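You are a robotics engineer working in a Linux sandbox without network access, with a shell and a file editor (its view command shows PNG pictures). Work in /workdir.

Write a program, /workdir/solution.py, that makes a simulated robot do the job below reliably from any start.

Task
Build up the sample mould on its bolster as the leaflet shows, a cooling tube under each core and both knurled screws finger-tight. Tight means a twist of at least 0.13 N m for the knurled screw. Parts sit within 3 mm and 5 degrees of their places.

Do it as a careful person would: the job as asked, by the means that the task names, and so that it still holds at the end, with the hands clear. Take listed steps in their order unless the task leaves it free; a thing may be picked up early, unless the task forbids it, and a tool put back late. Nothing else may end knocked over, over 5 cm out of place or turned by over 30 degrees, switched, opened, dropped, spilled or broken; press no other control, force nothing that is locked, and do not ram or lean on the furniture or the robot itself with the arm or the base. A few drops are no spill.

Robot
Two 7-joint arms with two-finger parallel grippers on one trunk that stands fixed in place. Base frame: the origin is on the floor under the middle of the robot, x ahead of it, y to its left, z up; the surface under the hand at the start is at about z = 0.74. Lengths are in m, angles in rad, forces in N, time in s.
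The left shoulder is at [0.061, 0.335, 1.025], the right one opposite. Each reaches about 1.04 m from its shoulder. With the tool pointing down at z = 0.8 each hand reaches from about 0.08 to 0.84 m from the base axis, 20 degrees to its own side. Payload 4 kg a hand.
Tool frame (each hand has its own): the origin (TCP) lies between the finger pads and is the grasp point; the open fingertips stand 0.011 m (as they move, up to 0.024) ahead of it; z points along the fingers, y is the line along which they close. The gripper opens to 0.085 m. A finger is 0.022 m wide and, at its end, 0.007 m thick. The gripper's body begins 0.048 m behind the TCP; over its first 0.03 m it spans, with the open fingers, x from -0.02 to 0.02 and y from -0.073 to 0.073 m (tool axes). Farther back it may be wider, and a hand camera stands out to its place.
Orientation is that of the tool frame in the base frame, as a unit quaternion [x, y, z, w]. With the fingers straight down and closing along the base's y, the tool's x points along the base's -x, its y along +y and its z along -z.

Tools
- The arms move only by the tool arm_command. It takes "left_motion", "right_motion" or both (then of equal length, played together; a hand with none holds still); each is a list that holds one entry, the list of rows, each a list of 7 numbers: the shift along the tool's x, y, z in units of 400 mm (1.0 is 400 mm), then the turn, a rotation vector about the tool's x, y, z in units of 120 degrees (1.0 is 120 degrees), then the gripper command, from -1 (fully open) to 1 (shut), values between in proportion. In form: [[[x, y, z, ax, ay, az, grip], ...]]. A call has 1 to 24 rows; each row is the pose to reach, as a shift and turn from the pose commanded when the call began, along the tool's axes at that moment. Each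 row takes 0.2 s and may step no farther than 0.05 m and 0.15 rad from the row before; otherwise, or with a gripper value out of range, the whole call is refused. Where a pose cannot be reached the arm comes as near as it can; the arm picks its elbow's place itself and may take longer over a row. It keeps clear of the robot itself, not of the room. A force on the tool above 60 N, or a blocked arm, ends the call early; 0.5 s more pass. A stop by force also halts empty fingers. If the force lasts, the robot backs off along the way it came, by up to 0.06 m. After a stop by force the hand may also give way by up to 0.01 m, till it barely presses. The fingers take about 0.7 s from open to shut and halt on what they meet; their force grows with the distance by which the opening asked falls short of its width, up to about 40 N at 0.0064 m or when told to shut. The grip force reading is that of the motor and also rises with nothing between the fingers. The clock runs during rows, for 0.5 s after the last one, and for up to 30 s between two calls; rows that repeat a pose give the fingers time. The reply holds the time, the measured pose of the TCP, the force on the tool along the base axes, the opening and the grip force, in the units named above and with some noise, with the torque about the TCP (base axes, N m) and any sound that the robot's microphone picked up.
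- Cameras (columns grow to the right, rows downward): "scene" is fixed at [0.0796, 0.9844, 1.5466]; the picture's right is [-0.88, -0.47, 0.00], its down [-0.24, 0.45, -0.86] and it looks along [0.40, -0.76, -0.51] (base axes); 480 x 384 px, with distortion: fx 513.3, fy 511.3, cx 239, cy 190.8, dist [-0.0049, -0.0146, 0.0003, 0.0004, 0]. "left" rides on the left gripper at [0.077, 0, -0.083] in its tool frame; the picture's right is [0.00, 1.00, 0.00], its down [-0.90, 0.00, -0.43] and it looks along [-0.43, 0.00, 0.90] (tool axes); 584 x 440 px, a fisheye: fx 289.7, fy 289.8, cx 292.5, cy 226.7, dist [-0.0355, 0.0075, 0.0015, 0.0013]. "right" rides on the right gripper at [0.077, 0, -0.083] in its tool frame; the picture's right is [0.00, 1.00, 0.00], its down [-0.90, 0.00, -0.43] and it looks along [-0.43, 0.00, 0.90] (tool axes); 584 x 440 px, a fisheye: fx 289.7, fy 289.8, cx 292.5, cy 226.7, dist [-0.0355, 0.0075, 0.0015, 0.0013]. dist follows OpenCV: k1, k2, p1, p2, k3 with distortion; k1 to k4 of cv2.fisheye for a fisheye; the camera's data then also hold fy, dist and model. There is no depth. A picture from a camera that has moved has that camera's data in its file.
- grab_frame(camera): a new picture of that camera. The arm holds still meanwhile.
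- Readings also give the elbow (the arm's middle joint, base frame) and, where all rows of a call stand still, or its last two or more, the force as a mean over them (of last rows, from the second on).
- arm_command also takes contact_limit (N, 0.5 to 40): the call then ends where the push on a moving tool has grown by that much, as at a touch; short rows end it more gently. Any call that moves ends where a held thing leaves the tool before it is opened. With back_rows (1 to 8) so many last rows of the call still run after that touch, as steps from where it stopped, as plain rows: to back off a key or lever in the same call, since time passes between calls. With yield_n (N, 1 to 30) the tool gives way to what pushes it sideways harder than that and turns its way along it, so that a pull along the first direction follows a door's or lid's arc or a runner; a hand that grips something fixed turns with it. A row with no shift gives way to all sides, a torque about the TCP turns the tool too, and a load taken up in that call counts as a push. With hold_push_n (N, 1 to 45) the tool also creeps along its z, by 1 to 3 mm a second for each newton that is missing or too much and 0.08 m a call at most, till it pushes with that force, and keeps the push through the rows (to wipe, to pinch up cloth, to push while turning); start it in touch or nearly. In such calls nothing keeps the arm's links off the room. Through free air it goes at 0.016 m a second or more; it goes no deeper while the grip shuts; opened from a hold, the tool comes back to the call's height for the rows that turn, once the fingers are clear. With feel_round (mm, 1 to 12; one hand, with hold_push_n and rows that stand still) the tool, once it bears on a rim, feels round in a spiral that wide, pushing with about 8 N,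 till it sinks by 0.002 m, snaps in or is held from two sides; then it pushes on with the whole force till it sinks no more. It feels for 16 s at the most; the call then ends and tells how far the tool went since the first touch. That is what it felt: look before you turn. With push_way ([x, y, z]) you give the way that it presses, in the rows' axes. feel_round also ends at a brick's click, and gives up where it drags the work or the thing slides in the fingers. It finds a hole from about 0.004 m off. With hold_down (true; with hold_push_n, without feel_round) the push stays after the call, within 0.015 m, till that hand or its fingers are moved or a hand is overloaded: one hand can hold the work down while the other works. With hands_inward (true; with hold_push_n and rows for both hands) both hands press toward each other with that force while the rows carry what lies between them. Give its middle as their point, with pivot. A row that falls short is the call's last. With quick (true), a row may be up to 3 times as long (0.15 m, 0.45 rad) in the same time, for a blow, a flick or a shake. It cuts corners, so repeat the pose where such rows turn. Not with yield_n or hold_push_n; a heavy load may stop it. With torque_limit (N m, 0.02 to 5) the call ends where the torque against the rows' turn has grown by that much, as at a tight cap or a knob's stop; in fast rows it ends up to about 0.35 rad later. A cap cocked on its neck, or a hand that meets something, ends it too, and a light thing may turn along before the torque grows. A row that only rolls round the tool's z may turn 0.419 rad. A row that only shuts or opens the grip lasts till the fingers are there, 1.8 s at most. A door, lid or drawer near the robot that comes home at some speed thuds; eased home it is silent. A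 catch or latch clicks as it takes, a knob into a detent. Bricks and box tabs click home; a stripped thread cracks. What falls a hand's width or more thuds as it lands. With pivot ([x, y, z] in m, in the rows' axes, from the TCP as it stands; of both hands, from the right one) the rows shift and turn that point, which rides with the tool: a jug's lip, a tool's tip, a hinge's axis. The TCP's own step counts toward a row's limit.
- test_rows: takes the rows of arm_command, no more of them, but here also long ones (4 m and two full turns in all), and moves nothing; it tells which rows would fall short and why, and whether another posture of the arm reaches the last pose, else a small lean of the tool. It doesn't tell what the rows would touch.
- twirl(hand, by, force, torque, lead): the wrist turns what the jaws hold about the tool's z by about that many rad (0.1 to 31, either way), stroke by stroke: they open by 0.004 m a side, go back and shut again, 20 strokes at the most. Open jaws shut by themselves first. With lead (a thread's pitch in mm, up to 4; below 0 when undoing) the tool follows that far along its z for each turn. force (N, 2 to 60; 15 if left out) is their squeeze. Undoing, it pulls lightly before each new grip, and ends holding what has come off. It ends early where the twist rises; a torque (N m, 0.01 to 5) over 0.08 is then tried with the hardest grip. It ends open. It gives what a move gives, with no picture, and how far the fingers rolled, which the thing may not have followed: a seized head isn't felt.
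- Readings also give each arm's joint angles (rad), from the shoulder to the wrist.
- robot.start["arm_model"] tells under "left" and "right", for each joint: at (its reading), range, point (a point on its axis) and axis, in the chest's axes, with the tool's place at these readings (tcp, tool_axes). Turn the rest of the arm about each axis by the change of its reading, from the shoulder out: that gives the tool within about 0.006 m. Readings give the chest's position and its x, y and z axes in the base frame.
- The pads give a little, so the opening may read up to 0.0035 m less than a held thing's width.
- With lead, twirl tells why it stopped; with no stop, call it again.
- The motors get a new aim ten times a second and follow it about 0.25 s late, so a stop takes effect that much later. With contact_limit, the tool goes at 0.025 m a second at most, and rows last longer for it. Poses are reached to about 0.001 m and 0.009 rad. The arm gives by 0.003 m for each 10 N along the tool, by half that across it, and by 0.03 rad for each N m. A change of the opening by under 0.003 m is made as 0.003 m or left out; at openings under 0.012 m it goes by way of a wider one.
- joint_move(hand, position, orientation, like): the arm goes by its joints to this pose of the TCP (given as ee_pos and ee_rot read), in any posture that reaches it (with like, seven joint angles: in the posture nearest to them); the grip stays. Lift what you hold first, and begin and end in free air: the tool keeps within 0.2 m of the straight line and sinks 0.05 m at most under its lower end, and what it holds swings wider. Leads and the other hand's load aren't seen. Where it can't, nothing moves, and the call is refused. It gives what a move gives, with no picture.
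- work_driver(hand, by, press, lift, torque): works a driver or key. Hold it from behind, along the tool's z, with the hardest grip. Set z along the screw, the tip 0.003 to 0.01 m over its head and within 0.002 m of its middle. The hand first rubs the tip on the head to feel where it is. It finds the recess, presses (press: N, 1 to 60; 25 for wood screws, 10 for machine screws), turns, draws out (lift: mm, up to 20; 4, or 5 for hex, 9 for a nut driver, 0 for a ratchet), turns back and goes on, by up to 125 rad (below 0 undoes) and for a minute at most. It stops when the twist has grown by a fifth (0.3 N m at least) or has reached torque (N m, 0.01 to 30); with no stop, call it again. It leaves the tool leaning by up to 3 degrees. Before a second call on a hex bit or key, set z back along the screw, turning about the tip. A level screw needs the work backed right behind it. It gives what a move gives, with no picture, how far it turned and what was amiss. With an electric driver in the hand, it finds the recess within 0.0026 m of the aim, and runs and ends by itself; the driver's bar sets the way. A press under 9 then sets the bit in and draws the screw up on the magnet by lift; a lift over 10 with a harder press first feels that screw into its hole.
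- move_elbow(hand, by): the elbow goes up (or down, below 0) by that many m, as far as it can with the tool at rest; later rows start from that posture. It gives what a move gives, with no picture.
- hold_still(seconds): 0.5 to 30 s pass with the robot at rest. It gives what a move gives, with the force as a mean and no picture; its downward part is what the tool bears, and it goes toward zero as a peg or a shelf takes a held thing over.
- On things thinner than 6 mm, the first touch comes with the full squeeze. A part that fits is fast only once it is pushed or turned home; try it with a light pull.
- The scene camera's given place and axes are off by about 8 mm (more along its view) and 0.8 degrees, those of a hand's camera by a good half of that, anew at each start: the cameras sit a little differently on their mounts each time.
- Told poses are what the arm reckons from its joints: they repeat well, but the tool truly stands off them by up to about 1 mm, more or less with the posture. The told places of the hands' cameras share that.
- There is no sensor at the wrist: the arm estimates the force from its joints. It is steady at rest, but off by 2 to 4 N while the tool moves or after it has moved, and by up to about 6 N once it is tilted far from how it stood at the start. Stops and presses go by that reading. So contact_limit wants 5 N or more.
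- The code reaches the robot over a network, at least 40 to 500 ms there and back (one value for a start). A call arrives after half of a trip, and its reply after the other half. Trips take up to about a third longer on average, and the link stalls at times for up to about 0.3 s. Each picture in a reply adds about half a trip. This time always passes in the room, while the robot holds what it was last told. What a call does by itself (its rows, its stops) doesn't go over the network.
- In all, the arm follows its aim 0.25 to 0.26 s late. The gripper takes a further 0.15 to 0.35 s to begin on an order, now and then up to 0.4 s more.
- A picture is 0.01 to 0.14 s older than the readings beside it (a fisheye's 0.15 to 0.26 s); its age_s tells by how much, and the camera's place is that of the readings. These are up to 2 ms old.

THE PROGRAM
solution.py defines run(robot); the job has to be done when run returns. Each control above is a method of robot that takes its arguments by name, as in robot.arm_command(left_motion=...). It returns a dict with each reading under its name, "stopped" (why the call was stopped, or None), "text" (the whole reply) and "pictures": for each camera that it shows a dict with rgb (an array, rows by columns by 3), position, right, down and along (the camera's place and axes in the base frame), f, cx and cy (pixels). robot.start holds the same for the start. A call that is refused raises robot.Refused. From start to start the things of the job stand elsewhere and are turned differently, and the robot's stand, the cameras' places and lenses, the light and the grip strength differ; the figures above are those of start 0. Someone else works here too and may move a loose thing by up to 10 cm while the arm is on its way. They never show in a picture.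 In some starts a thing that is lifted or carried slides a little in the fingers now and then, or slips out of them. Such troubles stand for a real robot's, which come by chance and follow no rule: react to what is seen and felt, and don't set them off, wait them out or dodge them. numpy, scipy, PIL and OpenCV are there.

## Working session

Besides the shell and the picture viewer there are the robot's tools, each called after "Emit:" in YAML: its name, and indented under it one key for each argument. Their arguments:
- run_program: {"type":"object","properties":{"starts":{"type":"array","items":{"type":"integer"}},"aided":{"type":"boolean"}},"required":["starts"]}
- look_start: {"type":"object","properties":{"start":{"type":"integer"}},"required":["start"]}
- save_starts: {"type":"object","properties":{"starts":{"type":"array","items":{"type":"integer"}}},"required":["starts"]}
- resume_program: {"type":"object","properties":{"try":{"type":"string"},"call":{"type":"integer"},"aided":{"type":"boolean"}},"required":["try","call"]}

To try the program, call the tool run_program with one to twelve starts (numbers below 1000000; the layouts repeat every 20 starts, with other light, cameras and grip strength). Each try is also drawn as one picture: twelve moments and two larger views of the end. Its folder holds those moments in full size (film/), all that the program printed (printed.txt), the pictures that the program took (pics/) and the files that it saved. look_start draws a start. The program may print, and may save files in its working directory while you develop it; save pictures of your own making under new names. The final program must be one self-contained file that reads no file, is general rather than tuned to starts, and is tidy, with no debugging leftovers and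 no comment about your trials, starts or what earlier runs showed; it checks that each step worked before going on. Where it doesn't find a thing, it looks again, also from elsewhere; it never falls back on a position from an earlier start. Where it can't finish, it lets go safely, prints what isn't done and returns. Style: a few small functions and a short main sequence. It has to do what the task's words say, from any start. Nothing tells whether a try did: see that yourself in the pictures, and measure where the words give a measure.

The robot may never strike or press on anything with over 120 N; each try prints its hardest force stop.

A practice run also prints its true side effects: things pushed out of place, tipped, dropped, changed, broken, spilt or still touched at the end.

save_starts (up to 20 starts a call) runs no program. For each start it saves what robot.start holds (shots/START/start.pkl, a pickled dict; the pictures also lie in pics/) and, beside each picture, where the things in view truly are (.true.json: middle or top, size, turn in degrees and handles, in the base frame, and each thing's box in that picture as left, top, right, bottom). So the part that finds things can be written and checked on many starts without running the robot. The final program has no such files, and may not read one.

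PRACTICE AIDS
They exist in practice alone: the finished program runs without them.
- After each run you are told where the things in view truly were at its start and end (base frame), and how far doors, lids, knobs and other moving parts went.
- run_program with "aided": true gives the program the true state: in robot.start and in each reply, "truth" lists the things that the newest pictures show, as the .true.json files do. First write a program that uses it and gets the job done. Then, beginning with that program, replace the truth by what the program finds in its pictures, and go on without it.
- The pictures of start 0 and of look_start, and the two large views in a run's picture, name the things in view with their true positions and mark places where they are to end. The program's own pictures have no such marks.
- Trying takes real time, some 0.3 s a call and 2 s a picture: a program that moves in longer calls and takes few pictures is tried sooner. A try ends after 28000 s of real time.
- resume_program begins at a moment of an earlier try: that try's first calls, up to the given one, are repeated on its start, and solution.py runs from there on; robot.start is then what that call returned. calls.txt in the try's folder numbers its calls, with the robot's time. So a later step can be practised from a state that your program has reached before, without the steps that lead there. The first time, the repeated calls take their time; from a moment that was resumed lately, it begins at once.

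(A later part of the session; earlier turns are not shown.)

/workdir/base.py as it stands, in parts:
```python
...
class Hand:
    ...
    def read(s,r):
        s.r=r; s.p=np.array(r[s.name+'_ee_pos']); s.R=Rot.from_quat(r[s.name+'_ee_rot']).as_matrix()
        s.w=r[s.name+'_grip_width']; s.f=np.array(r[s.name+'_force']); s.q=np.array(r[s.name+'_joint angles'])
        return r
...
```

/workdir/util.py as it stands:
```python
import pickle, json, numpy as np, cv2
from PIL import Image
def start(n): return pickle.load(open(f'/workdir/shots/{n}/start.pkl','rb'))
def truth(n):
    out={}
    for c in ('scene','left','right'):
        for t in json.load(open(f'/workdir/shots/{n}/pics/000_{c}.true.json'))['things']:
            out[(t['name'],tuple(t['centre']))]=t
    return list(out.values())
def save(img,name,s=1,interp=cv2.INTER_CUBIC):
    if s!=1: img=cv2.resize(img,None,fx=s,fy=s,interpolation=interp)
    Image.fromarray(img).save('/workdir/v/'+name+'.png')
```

View /workdir/v/a.png

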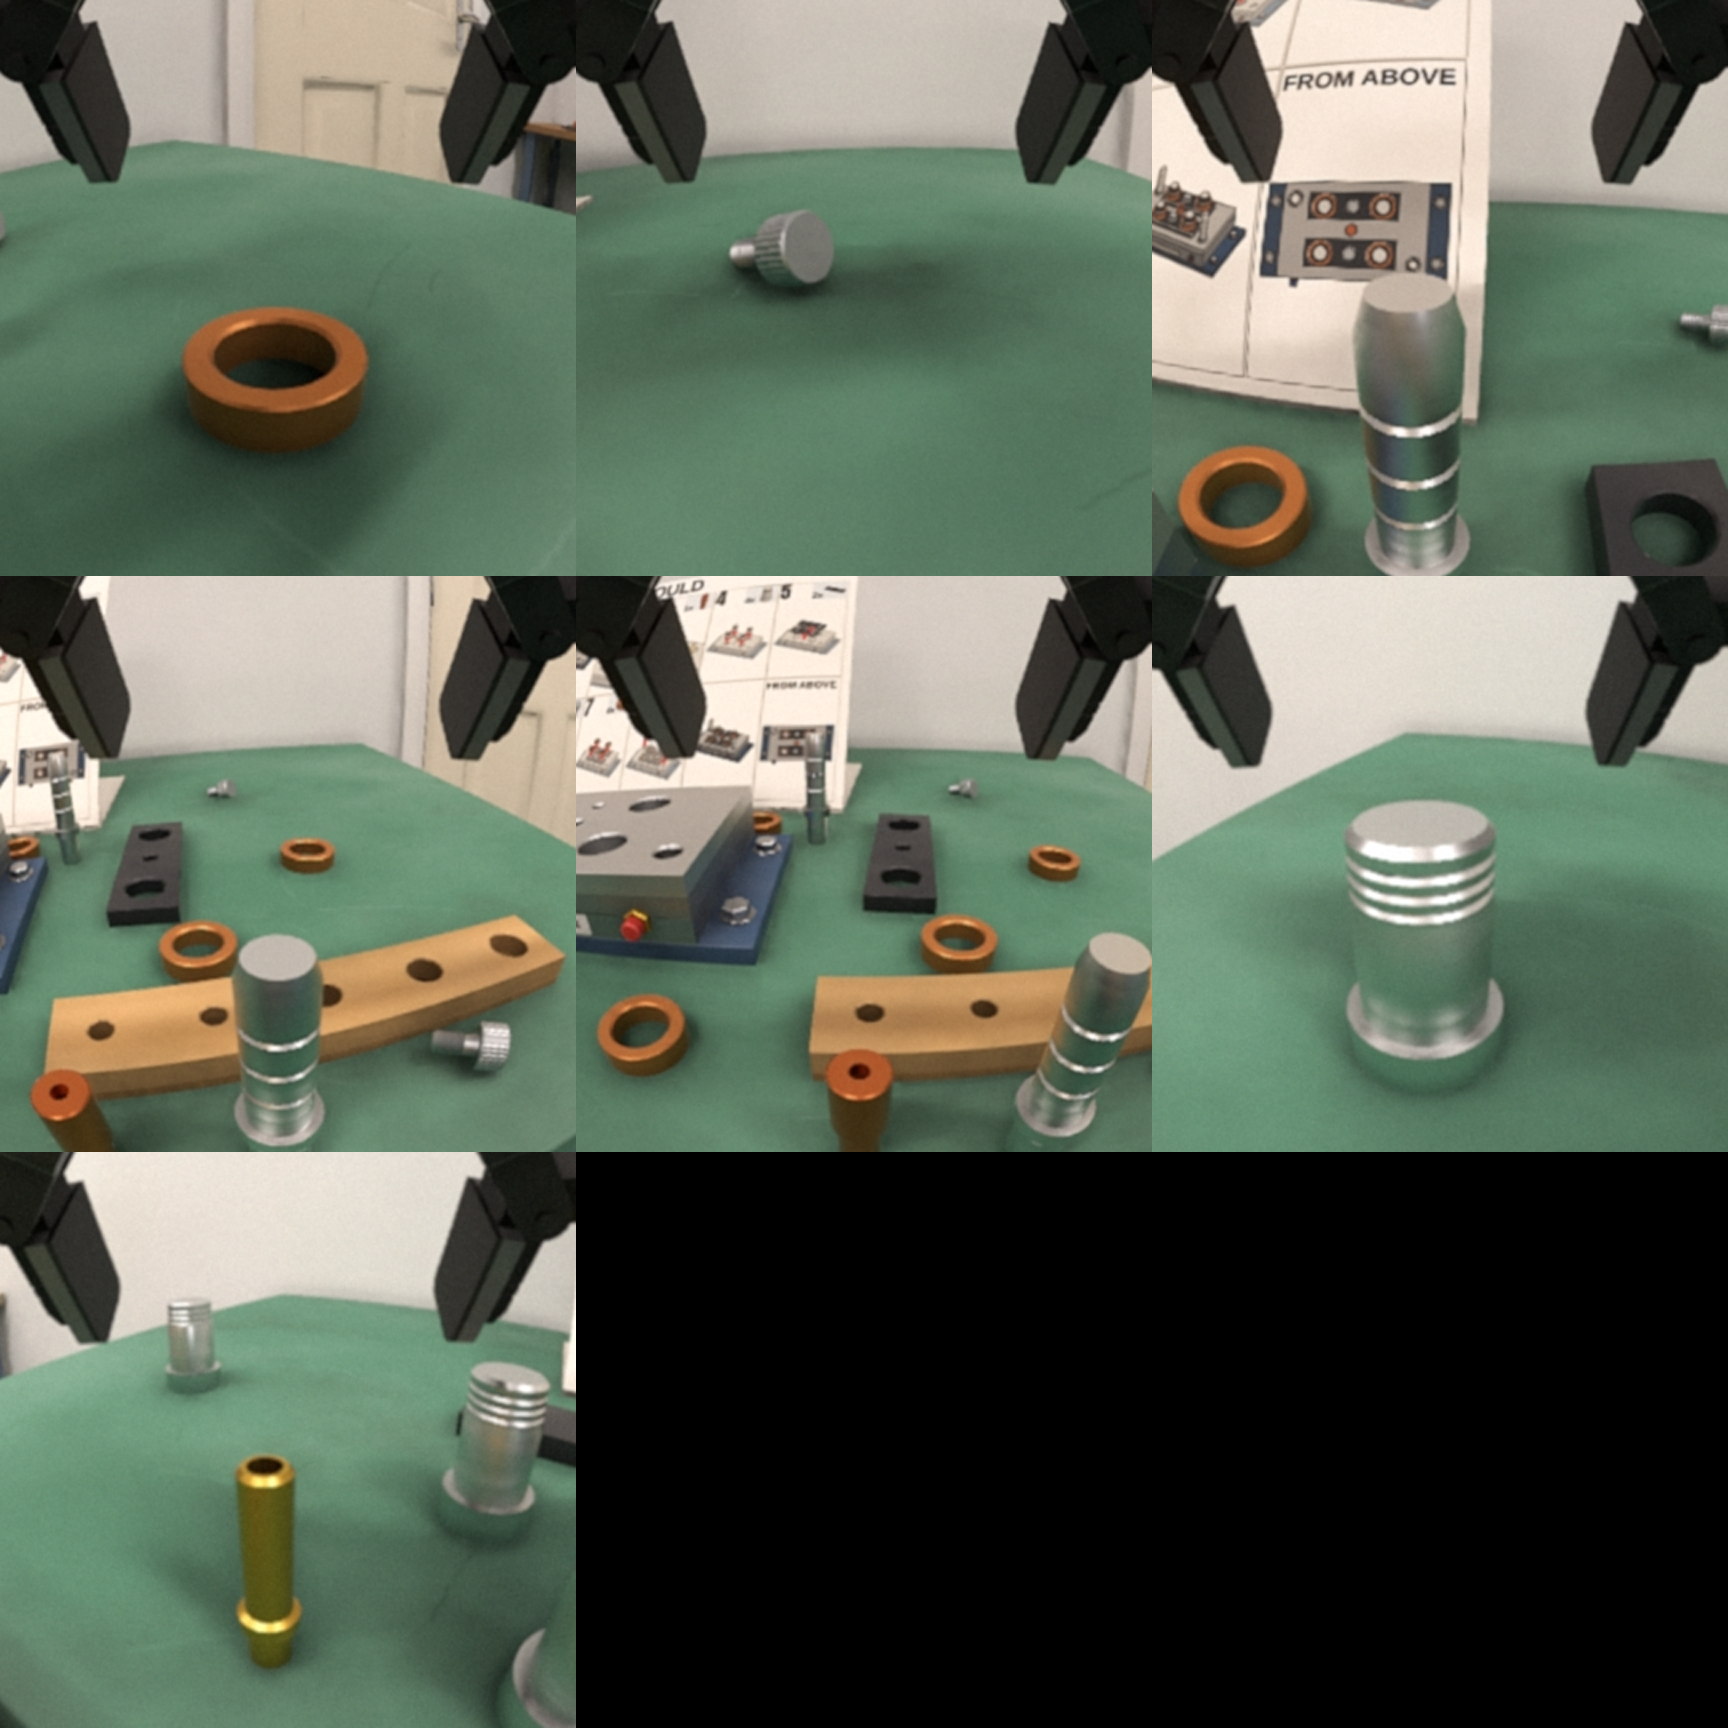

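```bash
cd /workdir; cat > cam.py <<'E'
import numpy as np, cv2
from scipy.spatial.transform import Rotation as Rot
from scipy import ndimage as ndi
from scipy.optimize import least_squares
class Cam:
    def __init__(s,pic,fix=np.zeros(6)):
        s.pic=pic; s.rgb=pic['rgb']; s.R0=np.array([pic['right'],pic['down'],pic['along']]).T
        u,_,vt=np.linalg.svd(s.R0); s.R0=u@vt
        s.p0=np.array(pic['position']); s.k=np.array(pic['dist']); s.f=np.array([pic['f'],pic['fy']]); s.c=np.array([pic['cx'],pic['cy']]); s.set(fix)
    def set(s,fix):
        s.R=s.R0@Rot.from_rotvec(fix[3:6]).as_matrix(); s.p=s.p0+s.R0@fix[:3]; return s
    def proj(s,P):
        q=(np.asarray(P)-s.p)@s.R; r=np.hypot(q[...,0],q[...,1])+1e-12; t=np.arctan2(r,q[...,2]); t2=t*t
        d=t*(1+t2*(s.k[0]+t2*(s.k[1]+t2*(s.k[2]+t2*s.k[3]))))
        return q[...,:2]*(d/r)[...,None]*s.f+s.c
    def ray(s,uv):
        m=(np.asarray(uv,float)-s.c)/s.f; d=np.hypot(m[...,0],m[...,1])+1e-12; t=d.copy()
        for _ in range(8):
            t2=t*t; t=d/(1+t2*(s.k[0]+t2*(s.k[1]+t2*(s.k[2]+t2*s.k[3]))))
        return np.concatenate([m*(np.sin(t)/d)[...,None],np.cos(t)[...,None]],-1)@s.R.T
    def onz(s,uv,z):
        r=s.ray(uv); return s.p+r*((z-s.p[2])/r[...,2])[...,None]
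    def sample(s,P,img=None,interp=cv2.INTER_CUBIC):
        uv=s.proj(P).astype(np.float32)
        return cv2.remap(s.rgb if img is None else img,uv[...,0],uv[...,1],interp)
    def ortho(s,c,half,z,res,img=None):
        a=np.arange(half[0],-half[0]-1e-9,-res); b=np.arange(half[1],-half[1]-1e-9,-res)
        P=np.stack(np.broadcast_arrays(c[0]+a[:,None],c[1]+b[None,:],z),-1)
        return s.sample(P,img)
E
python3 -c "
from util import *; from cam import *
S=[s for s in pickle.load(open('runs/003_start0/shots.pkl','rb')) if s['tag']=='bolster']
for z in (0.785,0.795):
    im=[Cam(S[i]['pic']).ortho([0.63,-0.12],[0.1,0.14],z,0.0005) for i in (0,1,10,11,13,15,20,24,28)]
    save(np.vstack([np.hstack(im[i:i+3]) for i in range(0,9,3)]),'a%d'%(z*1000))
"
```

```text
(no output)
```

View /workdir/v/a795.png

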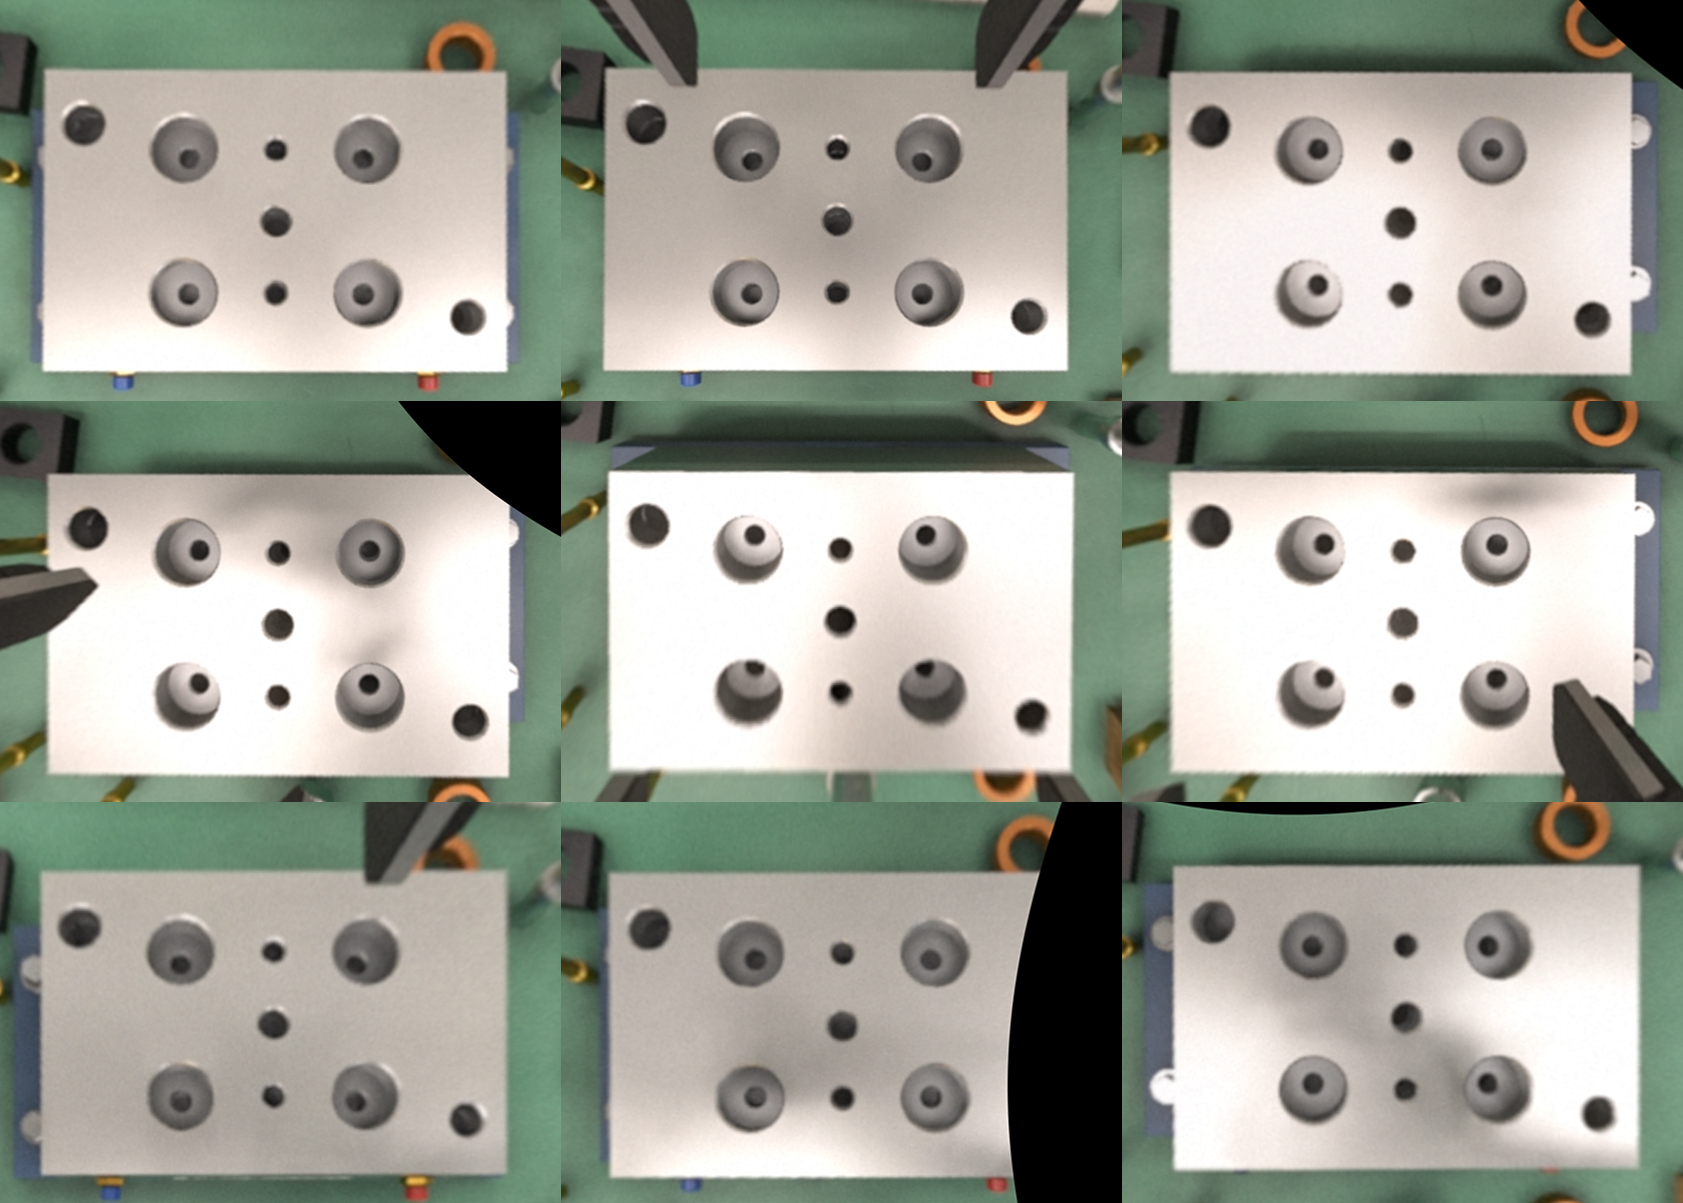

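```bash
cd /workdir; cat > ba1.py <<'E'
from util import *; from cam import *
import sys
np.set_printoptions(precision=3,suppress=True,linewidth=170)
S=[s for s in pickle.load(open('runs/003_start0/shots.pkl','rb')) if s['tag']=='bolster']
S=[s for i,s in enumerate(S) if i not in range(4,10)]
cams=[Cam(s['pic']) for s in S]; hand=[int(s['hand']=='right') for s in S]
H=np.array([[36,46,16.6],[36,-46,16.6],[-36,46,16.6],[-36,-46,16.6],[36,0,5.5],[-36,0,5.5],[0,0,7.5],[48,96,10],[-48,-96,8.5]])*1e-3
def model(H,half):
    P=[];N=[];I=[]
    for i,(x,y,r) in enumerate(H):
        a=np.linspace(0,2*np.pi,24,endpoint=False); n=np.c_[np.cos(a),np.sin(a),0*a]
        P.append([x,y,0]+r*n); N.append(n); I+=[i]*24
    t=np.linspace(-.95,.95,30)
    for s in (1,-1):
        P.append(np.c_[s*half[0]+0*t,t*half[1],0*t]); N.append(np.tile([-s,0,0],(30,1))); I+=[9]*30
        P.append(np.c_[t*half[0],s*half[1]+0*t,0*t]); N.append(np.tile([0,-s,0],(30,1))); I+=[10]*30
    return np.vstack(P),np.vstack(N),np.array(I)
def unpack(x):
    return x[:4],x[4:16].reshape(2,6),x[16:18],x[18:45].reshape(9,3)
def world(b,P,N):
    R=Rot.from_rotvec([0,0,b[3]]).as_matrix(); return P@R.T+b[:3],N@R.T
x=np.r_[0.619,-0.118,0.795,0,np.zeros(12),0.075,0.115,H.ravel()]
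for it,rng in enumerate((8,6,4,3,2,2)):
    b,fix,half,Hh=unpack(x); P,N,I=model(Hh,half); P,N=world(b,P,N)
    M=[]
    for c,h in zip(cams,hand):
        c.set(fix[h]); uv=c.proj(P); T=np.cross(N,[0,0,1]); t=c.proj(P+T*1e-4)-uv; n=np.c_[-t[:,1],t[:,0]]; n/=np.linalg.norm(n,axis=1)[:,None]
        n*=np.sign(((c.proj(P+N*1e-4)-uv)*n).sum(1))[:,None]
        s=np.arange(-rng-1,rng+1.01,.25); q=(uv[:,None]+s[None,:,None]*n[:,None]).astype(np.float32)
        g=cv2.remap(c.rgb[...,0].astype(np.float32),q[...,0],q[...,1],cv2.INTER_CUBIC)
        d=ndi.gaussian_filter1d(g,2.5,axis=1,order=1)[:,4:-4]; s=s[4:-4]; k=d.argmax(1); ok=(k>0)&(k<len(s)-1); k=k.clip(1,len(s)-2); a=np.arange(len(k))
        off=s[k]+.25*.5*(d[a,k-1]-d[a,k+1])/(d[a,k-1]-2*d[a,k]+d[a,k+1]-1e-9)
        ok&=(d[a,k]>2)&(np.hypot(*(uv-c.c).T)<280)&(uv[:,1]>5)&(uv[:,1]<280)
        M.append((ok,uv+off[:,None]*n,n))
    def res(x,sep=False):
        b,fix,half,Hh=unpack(x); P,N,I=model(Hh,half); P,N=world(b,P,N)
        r=[(((c.set(fix[h]).proj(P)-m)*n).sum(1))[ok] for c,h,(ok,m,n) in zip(cams,hand,M)]
        return r if sep else np.concatenate(r+[(Hh-H).ravel()*(10 if it>2 else 1e5)])
    x=least_squares(res,x,loss='soft_l1',f_scale=.3,x_scale='jac').x
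    print(it,np.median(abs(res(x))))
b,fix,half,Hh=unpack(x); print(b*1e3,fix*1e3,half*1e3,Hh*1e3,sep='\n')
P,N,I=model(Hh,half)
for c,h,(ok,m,n),s,r0 in zip(cams,hand,M,S,res(x,True)):
    c.set(fix[h])
    def r1(d):
        Q=(P@Rot.from_rotvec(d[3:]+[0,0,b[3]]).as_matrix().T)+b[:3]+d[:3]
        return ((c.proj(Q)-m)*n).sum(1)[ok]
    o=least_squares(r1,np.zeros(6),loss='soft_l1',f_scale=.2,x_scale='jac')
    print(h,ok.sum(),'%.2f %.2f'%(np.median(abs(r0)),np.median(abs(o.fun))),o.x*1e3,s['q'])
pickle.dump((b,fix),open('ba0.pkl','wb'))
E
python3 ba1.py
```

```text
0 0.5917496433296267
1 0.5407892733190335
2 0.5292384933477563
3 0.4387858646400401
4 0.43230496578628924
5 0.42933981480626027
[ 619.762 -118.426  791.637  -10.416]
[[-2.107 -1.098  7.687 -1.026 -4.312 11.493]
 [ 0.224 -2.61   5.316 -4.054 -5.566  6.513]]
[ 74.343 114.086]
[[ 35.17   45.001  16.384]
 [ 35.035 -45.032  16.365]
 [-35.524  45.096  16.715]
 [-35.509 -45.187  16.674]
 [ 35.134  -0.088   5.305]
 [-35.75   -0.054   5.381]
 [ -0.353  -0.055   7.193]
 [ 47.036  94.377  10.107]
 [-47.612 -94.54    8.204]]
1 333 0.24 0.20 [0.048 0.001 0.651 4.404 1.812 0.719] [ 0.719  1.011  1.07   0.958 -0.84   1.543 -3.058]
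1 302 0.56 0.33 [ 0.217 -0.038 -0.549  5.206  3.969 -0.644] [ 0.733  1.072  1.033  1.049 -0.869  1.417 -3.019]
1 313 0.32 0.32 [-0.142 -0.239 -0.308  3.819  2.568  0.41 ] [ 0.81   1.36   1.761  1.047 -1.473  1.838 -3.061]
1 310 0.41 0.29 [-0.251 -0.324 -0.301  2.712  4.456  0.349] [ 0.815  1.361  1.759  1.054 -1.471  1.836 -3.06 ]
1 311 0.45 0.29 [-0.22   0.006  0.174  3.557  8.353  0.072] [ 0.89   1.143  1.51   1.11  -1.162  1.705 -0.552]
1 257 0.77 0.38 [-0.511 -0.257 -0.71   5.827 14.455  0.665] [ 0.909  1.222  1.475  1.197 -1.215  1.613 -0.508]
1 217 0.62 0.25 [-0.367  0.333 -0.501  2.996  2.602  0.855] [ 1.192  1.115  1.539  1.681 -1.281  1.18   0.501]
1 301 0.55 0.42 [ 0.116 -0.17   0.296 -1.904 -9.649  1.07 ] [ 0.3    1.333  0.283  0.038 -0.375  2.053 -0.318]
1 261 0.54 0.30 [  0.019   0.182  -0.572  -3.054 -10.462   3.855] [ 0.668  1.042  0.394  0.759 -0.026  1.531 -0.435]
1 246 0.52 0.23 [ 0.033 -0.002  0.74   7.197 -4.019 -2.473] [ 0.157  0.78   0.058  1.283 -0.442  1.079  0.098]
1 234 0.59 0.27 [ 0.297 -0.247  1.079  3.546  1.382 -0.538] [-0.035  0.812 -0.314  1.267 -0.138  1.028  1.463]
1 269 0.59 0.53 [ 0.106  0.108 -0.02   6.854 -0.516 -0.035] [0.522 0.997 0.01  0.803 0.251 1.501 1.018]
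1 245 0.58 0.33 [  0.087   0.353   0.178   5.351 -13.026   2.879] [ 0.29   0.616 -0.246  1.649  0.52   0.632  0.721]
1 234 0.55 0.37 [ 0.182 -0.526  0.07  -1.788  7.853 -0.159] [ 0.281  1.295 -0.194  0.157  0.089  1.969  1.23 ]
0 304 0.40 0.37 [ 0.091  0.085 -0.152 -4.198 -0.085 -0.864] [ 0.487  1.119 -0.684  0.511  0.606  1.613  2.337]
0 212 0.54 0.28 [ 0.348 -0.102 -0.518 -3.766 -3.126 -0.655] [ 0.459  1.143 -0.677  0.632  0.609  1.485  2.307]
0 312 0.27 0.20 [ 0.008  0.003  0.349  0.158 -6.054 -0.048] [ 0.464  1.061 -0.592  0.618  0.504  1.552  1.566]
0 266 0.39 0.33 [ 0.053  0.009 -0.36  -0.259 -8.026 -0.564] [ 0.443  1.082 -0.578  0.744  0.513  1.414  1.522]
0 275 0.27 0.20 [-0.001 -0.036  0.687 -0.617 -6.261 -0.772] [ 0.482  0.983 -0.443  0.749  0.368  1.466  0.794]
0 237 0.45 0.40 [-0.048 -0.038  0.064 -1.391 -3.098 -1.537] [ 0.463  1.026 -0.464  0.834  0.405  1.353  0.764]
0 301 0.30 0.22 [ 0.088 -0.025  0.596 -1.744  5.125 -0.648] [ 0.532  0.944 -0.314  0.799  0.253  1.431  0.03 ]
0 281 0.30 0.30 [ 0.083 -0.004 -0.106  0.515  7.115 -0.338] [ 0.525  0.972 -0.304  0.909  0.264  1.288  0.012]
0 329 0.30 0.21 [ 0.147 -0.005  0.021 -4.272 -0.26  -0.329] [ 0.6    0.944 -0.182  0.775  0.147  1.435 -0.735]
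0 328 0.46 0.29 [ 0.022 -0.024 -0.638 -5.427  2.739 -0.695] [ 0.597  0.977 -0.178  0.869  0.15   1.309 -0.735]
```

```bash
cd /workdir; python3 - <<'E'
s=open('cam.py').read()
s=s.replace("s.R=s.R0@Rot.from_rotvec(fix[3:6]).as_matrix(); s.p=s.p0+s.R0@fix[:3]; return s","""s.R=s.R0@Rot.from_rotvec(fix[3:6]).as_matrix(); s.p=s.p0+s.R0@fix[:3]
        if len(fix)>6:
            pic=s.pic; s.f=np.array([pic['f'],pic['fy']])*(1+fix[6]+np.array([0,fix[7]])); s.c=np.array([pic['cx'],pic['cy']])+fix[8:10]*1e3; s.k=np.array(pic['dist'])+[fix[10],fix[11],0,0]
        return s""")
open('cam.py','w').write(s)
s=open('ba1.py').read()
s=s.replace("x[4:16].reshape(2,6),x[16:18],x[18:45]","x[4:28].reshape(2,12),x[28:30],x[30:57]").replace("np.zeros(12)","np.zeros(24)")
open('ba1.py','w').write(s)
E
python3 ba1.py
```

```text
0 0.5595709807241878
1 0.5210154190990166
2 0.5159124234170966
3 0.40069553405880376
4 0.3883847243940673
5 0.3874009896589614
[ 619.708 -118.247  791.523  -11.814]
[[ -1.976  -0.314   4.699  -7.901   0.608  13.298  15.345   0.835   1.67    3.087  -5.105   5.911]
 [  0.294  -2.002   2.923 -21.238   1.229   8.352  11.767  -1.13    2.156   5.736   8.629 -11.851]]
[ 74.35  113.734]
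[[ 35.201  44.813  16.357]
 [ 35.061 -45.228  16.304]
 [-35.549  44.91   16.689]
 [-35.524 -45.39   16.628]
 [ 35.24   -0.315   5.308]
 [-35.758  -0.272   5.365]
 [ -0.299  -0.291   7.201]
 [ 47.037  94.089  10.081]
 [-47.544 -94.41    8.159]]
1 331 0.23 0.19 [ 0.156  0.006  0.239  1.232 -0.081  0.458] [ 0.719  1.011  1.07   0.958 -0.84   1.543 -3.058]
1 302 0.48 0.27 [ 0.194  0.026 -0.375  2.225  2.995 -0.125] [ 0.733  1.072  1.033  1.049 -0.869  1.417 -3.019]
1 313 0.34 0.30 [-0.135 -0.248 -0.327  2.346  1.311  0.316] [ 0.81   1.36   1.761  1.047 -1.473  1.838 -3.061]
1 311 0.45 0.22 [-0.233 -0.339 -0.322  1.21   2.839  0.137] [ 0.815  1.361  1.759  1.054 -1.471  1.836 -3.06 ]
1 310 0.38 0.29 [-0.212  0.055 -0.02   0.097  4.657  1.491] [ 0.89   1.143  1.51   1.11  -1.162  1.705 -0.552]
1 256 0.65 0.39 [-0.463 -0.186 -0.559  1.178  8.026  1.729] [ 0.909  1.222  1.475  1.197 -1.215  1.613 -0.508]
1 217 0.60 0.26 [-0.325  0.438 -0.602  0.923  1.862 -0.05 ] [ 1.192  1.115  1.539  1.681 -1.281  1.18   0.501]
1 301 0.47 0.35 [  0.013  -0.116   0.14   -3.676 -10.028   1.224] [ 0.3    1.333  0.283  0.038 -0.375  2.053 -0.318]
1 259 0.59 0.32 [  0.069   0.199  -0.561  -1.517 -10.072   2.94 ] [ 0.668  1.042  0.394  0.759 -0.026  1.531 -0.435]
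1 245 0.59 0.25 [ 0.1    0.041  1.011  1.528 -2.877 -1.333] [ 0.157  0.78   0.058  1.283 -0.442  1.079  0.098]
1 234 0.61 0.24 [ 0.272 -0.19   0.879  4.819 -0.256 -0.092] [-0.035  0.812 -0.314  1.267 -0.138  1.028  1.463]
1 267 0.44 0.40 [ 0.123  0.094 -0.019  6.714 -3.954  0.909] [0.522 0.997 0.01  0.803 0.251 1.501 1.018]
1 246 0.66 0.25 [ 0.056  0.526  0.525  3.843 -7.476  1.328] [ 0.29   0.616 -0.246  1.649  0.52   0.632  0.721]
1 232 0.53 0.32 [ 0.172 -0.395  0.414 -2.166 -0.732  0.741] [ 0.281  1.295 -0.194  0.157  0.089  1.969  1.23 ]
0 303 0.35 0.36 [ 0.108  0.116 -0.456 -2.967  6.293 -1.421] [ 0.487  1.119 -0.684  0.511  0.606  1.613  2.337]
0 212 0.42 0.29 [ 0.264 -0.139 -0.342  0.299  1.924 -0.98 ] [ 0.459  1.143 -0.677  0.632  0.609  1.485  2.307]
0 311 0.24 0.22 [ 0.024  0.045  0.17  -0.34   1.235 -0.312] [ 0.464  1.061 -0.592  0.618  0.504  1.552  1.566]
0 267 0.32 0.33 [ 0.017 -0.059 -0.133  1.551 -0.9   -0.529] [ 0.443  1.082 -0.578  0.744  0.513  1.414  1.522]
0 275 0.29 0.21 [ 0.005  0.019  0.454 -0.672 -2.894 -0.249] [ 0.482  0.983 -0.443  0.749  0.368  1.466  0.794]
0 237 0.45 0.38 [-0.03  -0.114  0.382 -1.769  0.036 -1.367] [ 0.463  1.026 -0.464  0.834  0.405  1.353  0.764]
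0 302 0.26 0.22 [ 0.038 -0.     0.393 -0.853  4.35   0.016] [ 0.532  0.944 -0.314  0.799  0.253  1.431  0.03 ]
0 281 0.36 0.31 [ 0.113 -0.107  0.152  3.654  6.721 -0.078] [ 0.525  0.972 -0.304  0.909  0.264  1.288  0.012]
0 329 0.24 0.23 [ 0.036 -0.017 -0.142 -0.267 -0.336 -0.164] [ 0.6    0.944 -0.182  0.775  0.147  1.435 -0.735]
0 327 0.35 0.30 [ 0.028 -0.095 -0.301  0.631  2.338 -0.816] [ 0.597  0.977 -0.178  0.869  0.15   1.309 -0.735]
```

```bash
cd /workdir; cat >> ba1.py <<'E'
ims=[]
for i in (1,5,7,15):
    c=cams[i].set(fix[hand[i]]); ok,m,n=M[i]; Q,_=world(b,P,N); uv=c.proj(Q)
    im=cv2.resize(c.rgb,None,fx=2,fy=2,interpolation=cv2.INTER_CUBIC)
    for u,v,nn in zip(uv[ok],m[ok],n[ok]):
        e=((v-u)@nn)*nn
        cv2.line(im,tuple(((u+.25)*2*16).astype(int)),tuple(((u+.25+e*8)*2*16).astype(int)),(255,0,0),1,cv2.LINE_AA,4)
    ims.append(im[:640,100:1070])
save(np.vstack([np.hstack(ims[:2]),np.hstack(ims[2:])]),'a')
E
python3 ba1.py >/dev/null
```

```text
(no output)
```

View /workdir/v/a.png

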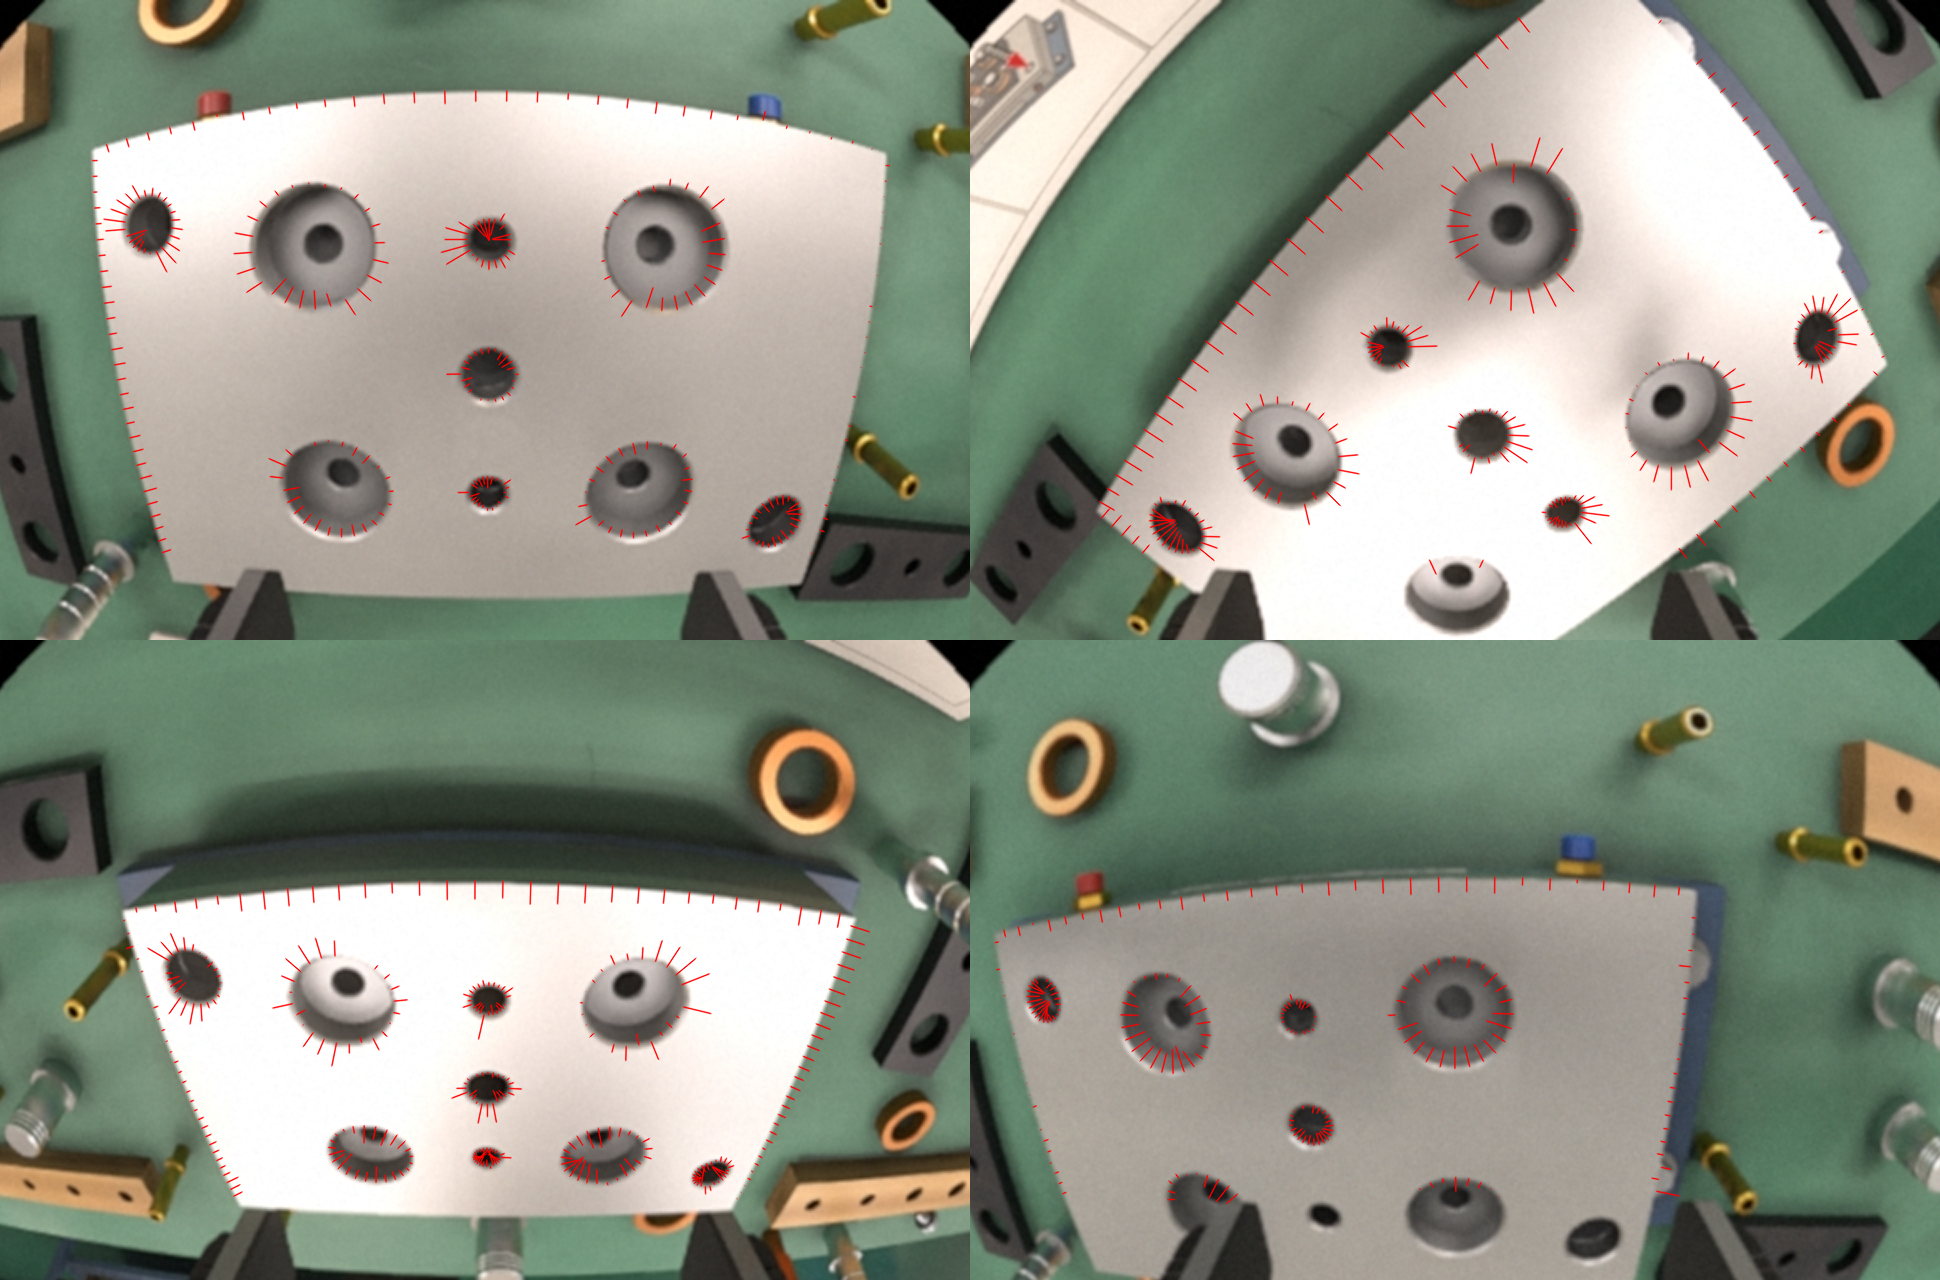

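```bash
cd /workdir; sed -e 's/ok&=(d\[a,k\]>2)/ok\&=(I>=9)\&(d[a,k]>2)/' -e 's/(10 if it>2 else 1e5)\])/1e5,(fix[:,6:]*W).ravel()])/' -e 's/^import sys/import sys; W=float(sys.argv[1])/' ba1.py > ba2.py; python3 ba2.py 1e5; python3 ba2.py 1 | head -12
```

```text
0 0.29124697737211414
1 0.2879703688809303
2 0.28535978358232555
3 0.2880654251996671
4 0.2839967137664826
5 0.2853730083913647
[ 619.798 -118.36   792.288   -8.157]
[[-2.298 -1.57   7.546 -2.793 -3.051 10.176  0.    -0.     0.    -0.     0.     0.   ]
 [-1.189 -3.297  5.24  -6.642  0.003  6.225  0.     0.    -0.    -0.    -0.    -0.   ]]
[ 74.244 113.662]
[[ 36.   46.   16.6]
 [ 36.  -46.   16.6]
 [-36.   46.   16.6]
 [-36.  -46.   16.6]
 [ 36.    0.    5.5]
 [-36.    0.    5.5]
 [  0.    0.    7.5]
 [ 48.   96.   10. ]
 [-48.  -96.    8.5]]
1 116 0.27 0.09 [-0.045 -0.113  0.678  6.133  2.707  0.654] [ 0.719  1.011  1.07   0.958 -0.84   1.543 -3.058]
1 86 0.51 0.08 [ 0.143 -0.397 -0.523  7.362 -1.624  0.851] [ 0.733  1.072  1.033  1.049 -0.869  1.417 -3.019]
1 97 0.35 0.07 [-0.258 -0.386 -0.375  4.394 -0.482  0.731] [ 0.81   1.36   1.761  1.047 -1.473  1.838 -3.061]
1 94 0.45 0.06 [-0.39  -0.595 -0.353  4.507 -0.308  0.75 ] [ 0.815  1.361  1.759  1.054 -1.471  1.836 -3.06 ]
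1 96 0.24 0.07 [-0.185  0.031  0.19  -0.664  3.463  0.798] [ 0.89   1.143  1.51   1.11  -1.162  1.705 -0.552]
1 67 0.61 0.07 [-0.34  -0.076 -0.649  0.056  4.338  0.26 ] [ 0.909  1.222  1.475  1.197 -1.215  1.613 -0.508]
1 74 0.70 0.06 [-0.432  0.575 -0.275 -1.489  2.692 -0.382] [ 1.192  1.115  1.539  1.681 -1.281  1.18   0.501]
1 88 0.27 0.08 [ 0.151 -0.221  0.283 -1.402 -3.646  0.157] [ 0.3    1.333  0.283  0.038 -0.375  2.053 -0.318]
1 75 0.35 0.10 [ 0.38  -1.488  1.624 29.909 -3.565 -0.165] [ 0.668  1.042  0.394  0.759 -0.026  1.531 -0.435]
1 76 0.37 0.10 [ 0.185  0.345  1.241 -4.161  0.002  0.409] [ 0.157  0.78   0.058  1.283 -0.442  1.079  0.098]
1 69 0.48 0.09 [-0.201 -0.229  0.825  4.709 -8.462 -1.136] [-0.035  0.812 -0.314  1.267 -0.138  1.028  1.463]
1 80 0.12 0.06 [ 0.745 -0.036 -0.205  2.831 17.975  0.674] [0.522 0.997 0.01  0.803 0.251 1.501 1.018]
1 73 0.68 0.08 [ -0.54    0.439  -0.083   5.698 -18.863  -0.587] [ 0.29   0.616 -0.246  1.649  0.52   0.632  0.721]
1 74 0.27 0.11 [-0.243 -0.495  0.362  0.341 -6.771 -1.587] [ 0.281  1.295 -0.194  0.157  0.089  1.969  1.23 ]
0 88 0.24 0.12 [  0.207   2.091  -1.162 -37.209  -3.517  -2.92 ] [ 0.487  1.119 -0.684  0.511  0.606  1.613  2.337]
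0 73 0.27 0.08 [ 0.084 -1.42   0.579 18.354 -3.575  0.544] [ 0.459  1.143 -0.677  0.632  0.609  1.485  2.307]
0 103 0.22 0.08 [-0.041 -0.066  0.485  1.026 -1.07  -0.571] [ 0.464  1.061 -0.592  0.618  0.504  1.552  1.566]
0 79 0.18 0.08 [ 0.033 -0.192 -0.229  1.5   -1.999 -0.902] [ 0.443  1.082 -0.578  0.744  0.513  1.414  1.522]
0 83 0.32 0.09 [-0.011 -0.032  0.409  1.97  -6.653 -1.018] [ 0.482  0.983 -0.443  0.749  0.368  1.466  0.794]
0 48 0.17 0.08 [  6.799 -18.867  12.584   1.576 255.782  -4.406] [ 0.463  1.026 -0.464  0.834  0.405  1.353  0.764]
0 89 0.22 0.08 [ 0.106 -0.124  0.607 -0.637  1.299  0.06 ] [ 0.532  0.944 -0.314  0.799  0.253  1.431  0.03 ]
0 78 0.26 0.08 [ 0.233  0.084 -0.162 -1.787  2.26   0.948] [ 0.525  0.972 -0.304  0.909  0.264  1.288  0.012]
0 118 0.24 0.08 [ 0.138 -0.275  0.365  1.312 -3.301 -0.338] [ 0.6    0.944 -0.182  0.775  0.147  1.435 -0.735]
0 111 0.37 0.13 [-0.067 -0.266 -0.434 -1.173 -2.272 -0.545] [ 0.597  0.977 -0.178  0.869  0.15   1.309 -0.735]
0 0.2560811289691457
1 0.2538873356235869
2 0.24892456534996338
3 0.24774050251436838
4 0.2466802766528506
5 0.24751319348895262
[ 619.715 -118.232  791.87   -10.272]
[[ -2.25   -1.299   4.89   -3.158   4.193  13.08   12.561   0.49    2.303   0.623   1.445  -0.703]
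 [ -1.415  -3.361   3.547 -10.731  -7.243   8.189   9.417   1.21   -2.137   1.298   3.368  -8.071]]
[ 74.292 113.585]
[[ 36.   46.   16.6]
 [ 36.  -46.   16.6]
```

```bash
cd /workdir; sed -e 's/(fix\[:,6:\]\*W).ravel()\])/(fix[:,6:]*W).ravel(),(half-[.075,.115])*1e6])/' -e 's/Rot.from_rotvec(d\[3:\]+\[0,0,b\[3\]\])/Rot.from_rotvec([0,0,b[3]+d[3]])/' -e 's/r1,np.zeros(6)/r1,np.zeros(4)/' -e "s/,s\['q'\])/,s['p'])/" -e 's/half\*1e3,Hh\*1e3/half*1e3/' ba2.py > ba3.py; python3 ba3.py 1e5; python3 ba3.py 1
```

```text
0 0.33651487649798983
1 0.35017282667791283
2 0.34822619944138966
3 0.34572357257189484
4 0.33495096078531417
5 0.33407966070609335
[ 619.734 -118.517  792.371   -8.462]
[[-1.53  -1.995  5.464 -7.371 -5.445 10.707  0.    -0.     0.     0.     0.     0.   ]
 [-0.919 -3.292  3.133 -7.702 -1.177  5.704 -0.     0.    -0.    -0.    -0.    -0.   ]]
[ 75. 115.]
1 114 0.30 0.08 [-0.162  0.381  0.23   0.389] [ 0.65  -0.121  0.921]
1 86 0.34 0.09 [-0.056  0.415 -0.363  1.982] [ 0.651 -0.119  0.859]
1 97 0.41 0.11 [-0.378  0.082 -0.335  0.69 ] [ 0.648 -0.122  0.874]
1 94 0.48 0.11 [-0.515 -0.128 -0.321  0.845] [ 0.646 -0.121  0.873]
1 95 0.23 0.11 [-0.233  0.233 -0.152  0.863] [ 0.616 -0.106  0.92 ]
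1 67 0.54 0.08 [-0.39   0.091 -0.285 -0.041] [ 0.616 -0.106  0.86 ]
1 73 0.98 0.07 [-0.614  0.661 -0.575  0.402] [ 0.599 -0.12   0.884]
1 88 0.19 0.09 [-0.026 -0.125  0.226 -0.035] [ 0.656 -0.12   0.887]
1 75 0.47 0.11 [ 0.088  0.421 -0.378  1.815] [ 0.631 -0.089  0.884]
1 76 0.19 0.09 [0.06  0.298 0.911 0.781] [ 0.629 -0.151  0.885]
1 70 0.42 0.13 [ 0.075 -0.2    0.991  0.838] [ 0.63  -0.151  0.884]
1 80 0.14 0.10 [ 0.064 -0.025  0.129  1.162] [ 0.63  -0.093  0.886]
1 73 0.68 0.18 [-0.254  0.235  1.03   0.586] [ 0.6   -0.12   0.884]
1 74 0.23 0.10 [-0.044 -0.532  0.165 -0.661] [ 0.656 -0.12   0.884]
0 88 0.35 0.18 [ 0.588 -0.183  0.104 -2.836] [ 0.61  -0.07   0.919]
0 73 0.51 0.13 [ 0.431 -0.361 -0.088 -1.713] [ 0.61 -0.07  0.87]
0 103 0.29 0.16 [ 0.288  0.037  0.23  -1.35 ] [ 0.604 -0.056  0.92 ]
0 79 0.28 0.21 [ 0.117 -0.154 -0.012 -0.909] [ 0.604 -0.056  0.87 ]
0 83 0.22 0.17 [ 0.188 -0.115  0.358 -1.215] [ 0.59 -0.05  0.92]
0 48 0.19 0.14 [ -0.275 -30.019   1.813  -3.636] [ 0.591 -0.051  0.87 ]
0 90 0.27 0.11 [-0.069 -0.406 -0.034 -1.244] [ 0.576 -0.056  0.92 ]
0 78 0.28 0.12 [ 0.061 -0.492 -0.212 -1.084] [ 0.576 -0.056  0.87 ]
0 118 0.38 0.11 [ 0.161 -0.85  -0.39  -1.576] [ 0.57 -0.07  0.92]
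0 99 0.45 0.12 [ 0.167 -0.936 -0.413 -1.289] [ 0.57 -0.07  0.87]
0 0.27888603736764384
1 0.2794749718510339
2 0.2741753925938654
3 0.2728462301600278
4 0.268915903443463
5 0.26762129499626575
[ 619.653 -118.398  792.223  -10.333]
[[ -2.041  -1.146   3.811  -6.538  -0.436  14.056  -2.968  -0.26    1.238   1.015  36.02  -25.72 ]
 [ -1.027  -3.792   3.331  -2.483 -12.273   6.733   1.575  -0.069  -3.133  -2.031  -4.878  -0.107]]
[ 75. 115.]
1 115 0.20 0.09 [-0.028  0.317  0.201  0.119] [ 0.65  -0.121  0.921]
1 86 0.32 0.11 [-0.019  0.345 -0.22   1.429] [ 0.651 -0.119  0.859]
1 97 0.31 0.10 [-0.321  0.019 -0.246  0.53 ] [ 0.648 -0.122  0.874]
1 94 0.46 0.09 [-0.449 -0.194 -0.232  0.601] [ 0.646 -0.121  0.873]
1 96 0.19 0.08 [-0.205  0.117 -0.183  0.711] [ 0.616 -0.106  0.92 ]
1 68 0.36 0.12 [-0.29  -0.112 -0.25   0.556] [ 0.616 -0.106  0.86 ]
1 74 0.92 0.07 [-0.545  0.65  -0.621  0.332] [ 0.599 -0.12   0.884]
1 88 0.21 0.11 [ 0.032 -0.22   0.246 -0.099] [ 0.656 -0.12   0.887]
1 75 0.44 0.12 [ 0.142  0.388 -0.421  1.29 ] [ 0.631 -0.089  0.884]
1 76 0.26 0.09 [0.114 0.236 0.91  1.379] [ 0.629 -0.151  0.885]
1 70 0.29 0.13 [ 0.029 -0.248  0.799  0.257] [ 0.63  -0.151  0.884]
1 80 0.14 0.11 [ 0.057 -0.092 -0.007  0.877] [ 0.63  -0.093  0.886]
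1 73 0.61 0.15 [-0.207  0.23   0.889  0.108] [ 0.6   -0.12   0.884]
1 74 0.32 0.12 [-0.156 -0.6   -0.022 -1.352] [ 0.656 -0.12   0.884]
0 88 0.29 0.20 [ 0.23  -0.069  0.01  -0.969] [ 0.61  -0.07   0.919]
0 74 0.31 0.16 [ 0.236 -0.142 -0.318  0.117] [ 0.61 -0.07  0.87]
0 102 0.24 0.18 [ 0.16   0.175 -0.048  1.345] [ 0.604 -0.056  0.92 ]
0 79 0.13 0.11 [0.076 0.028 0.095 0.513] [ 0.604 -0.056  0.87 ]
0 83 0.23 0.20 [ 0.266 -0.681  0.956 -1.172] [ 0.59 -0.05  0.92]
0 48 0.40 0.16 [ -0.284 -38.576   3.408  -2.383] [ 0.591 -0.051  0.87 ]
0 91 0.19 0.19 [ 0.064 -0.277 -0.039 -3.683] [ 0.576 -0.056  0.92 ]
0 79 0.35 0.19 [ 0.128 -0.335  0.237 -2.908] [ 0.576 -0.056  0.87 ]
0 118 0.31 0.18 [ 0.117 -0.498 -0.416 -3.28 ] [ 0.57 -0.07  0.92]
0 108 0.17 0.19 [ 0.017 -0.5   -0.27  -3.543] [ 0.57 -0.07  0.87]
```

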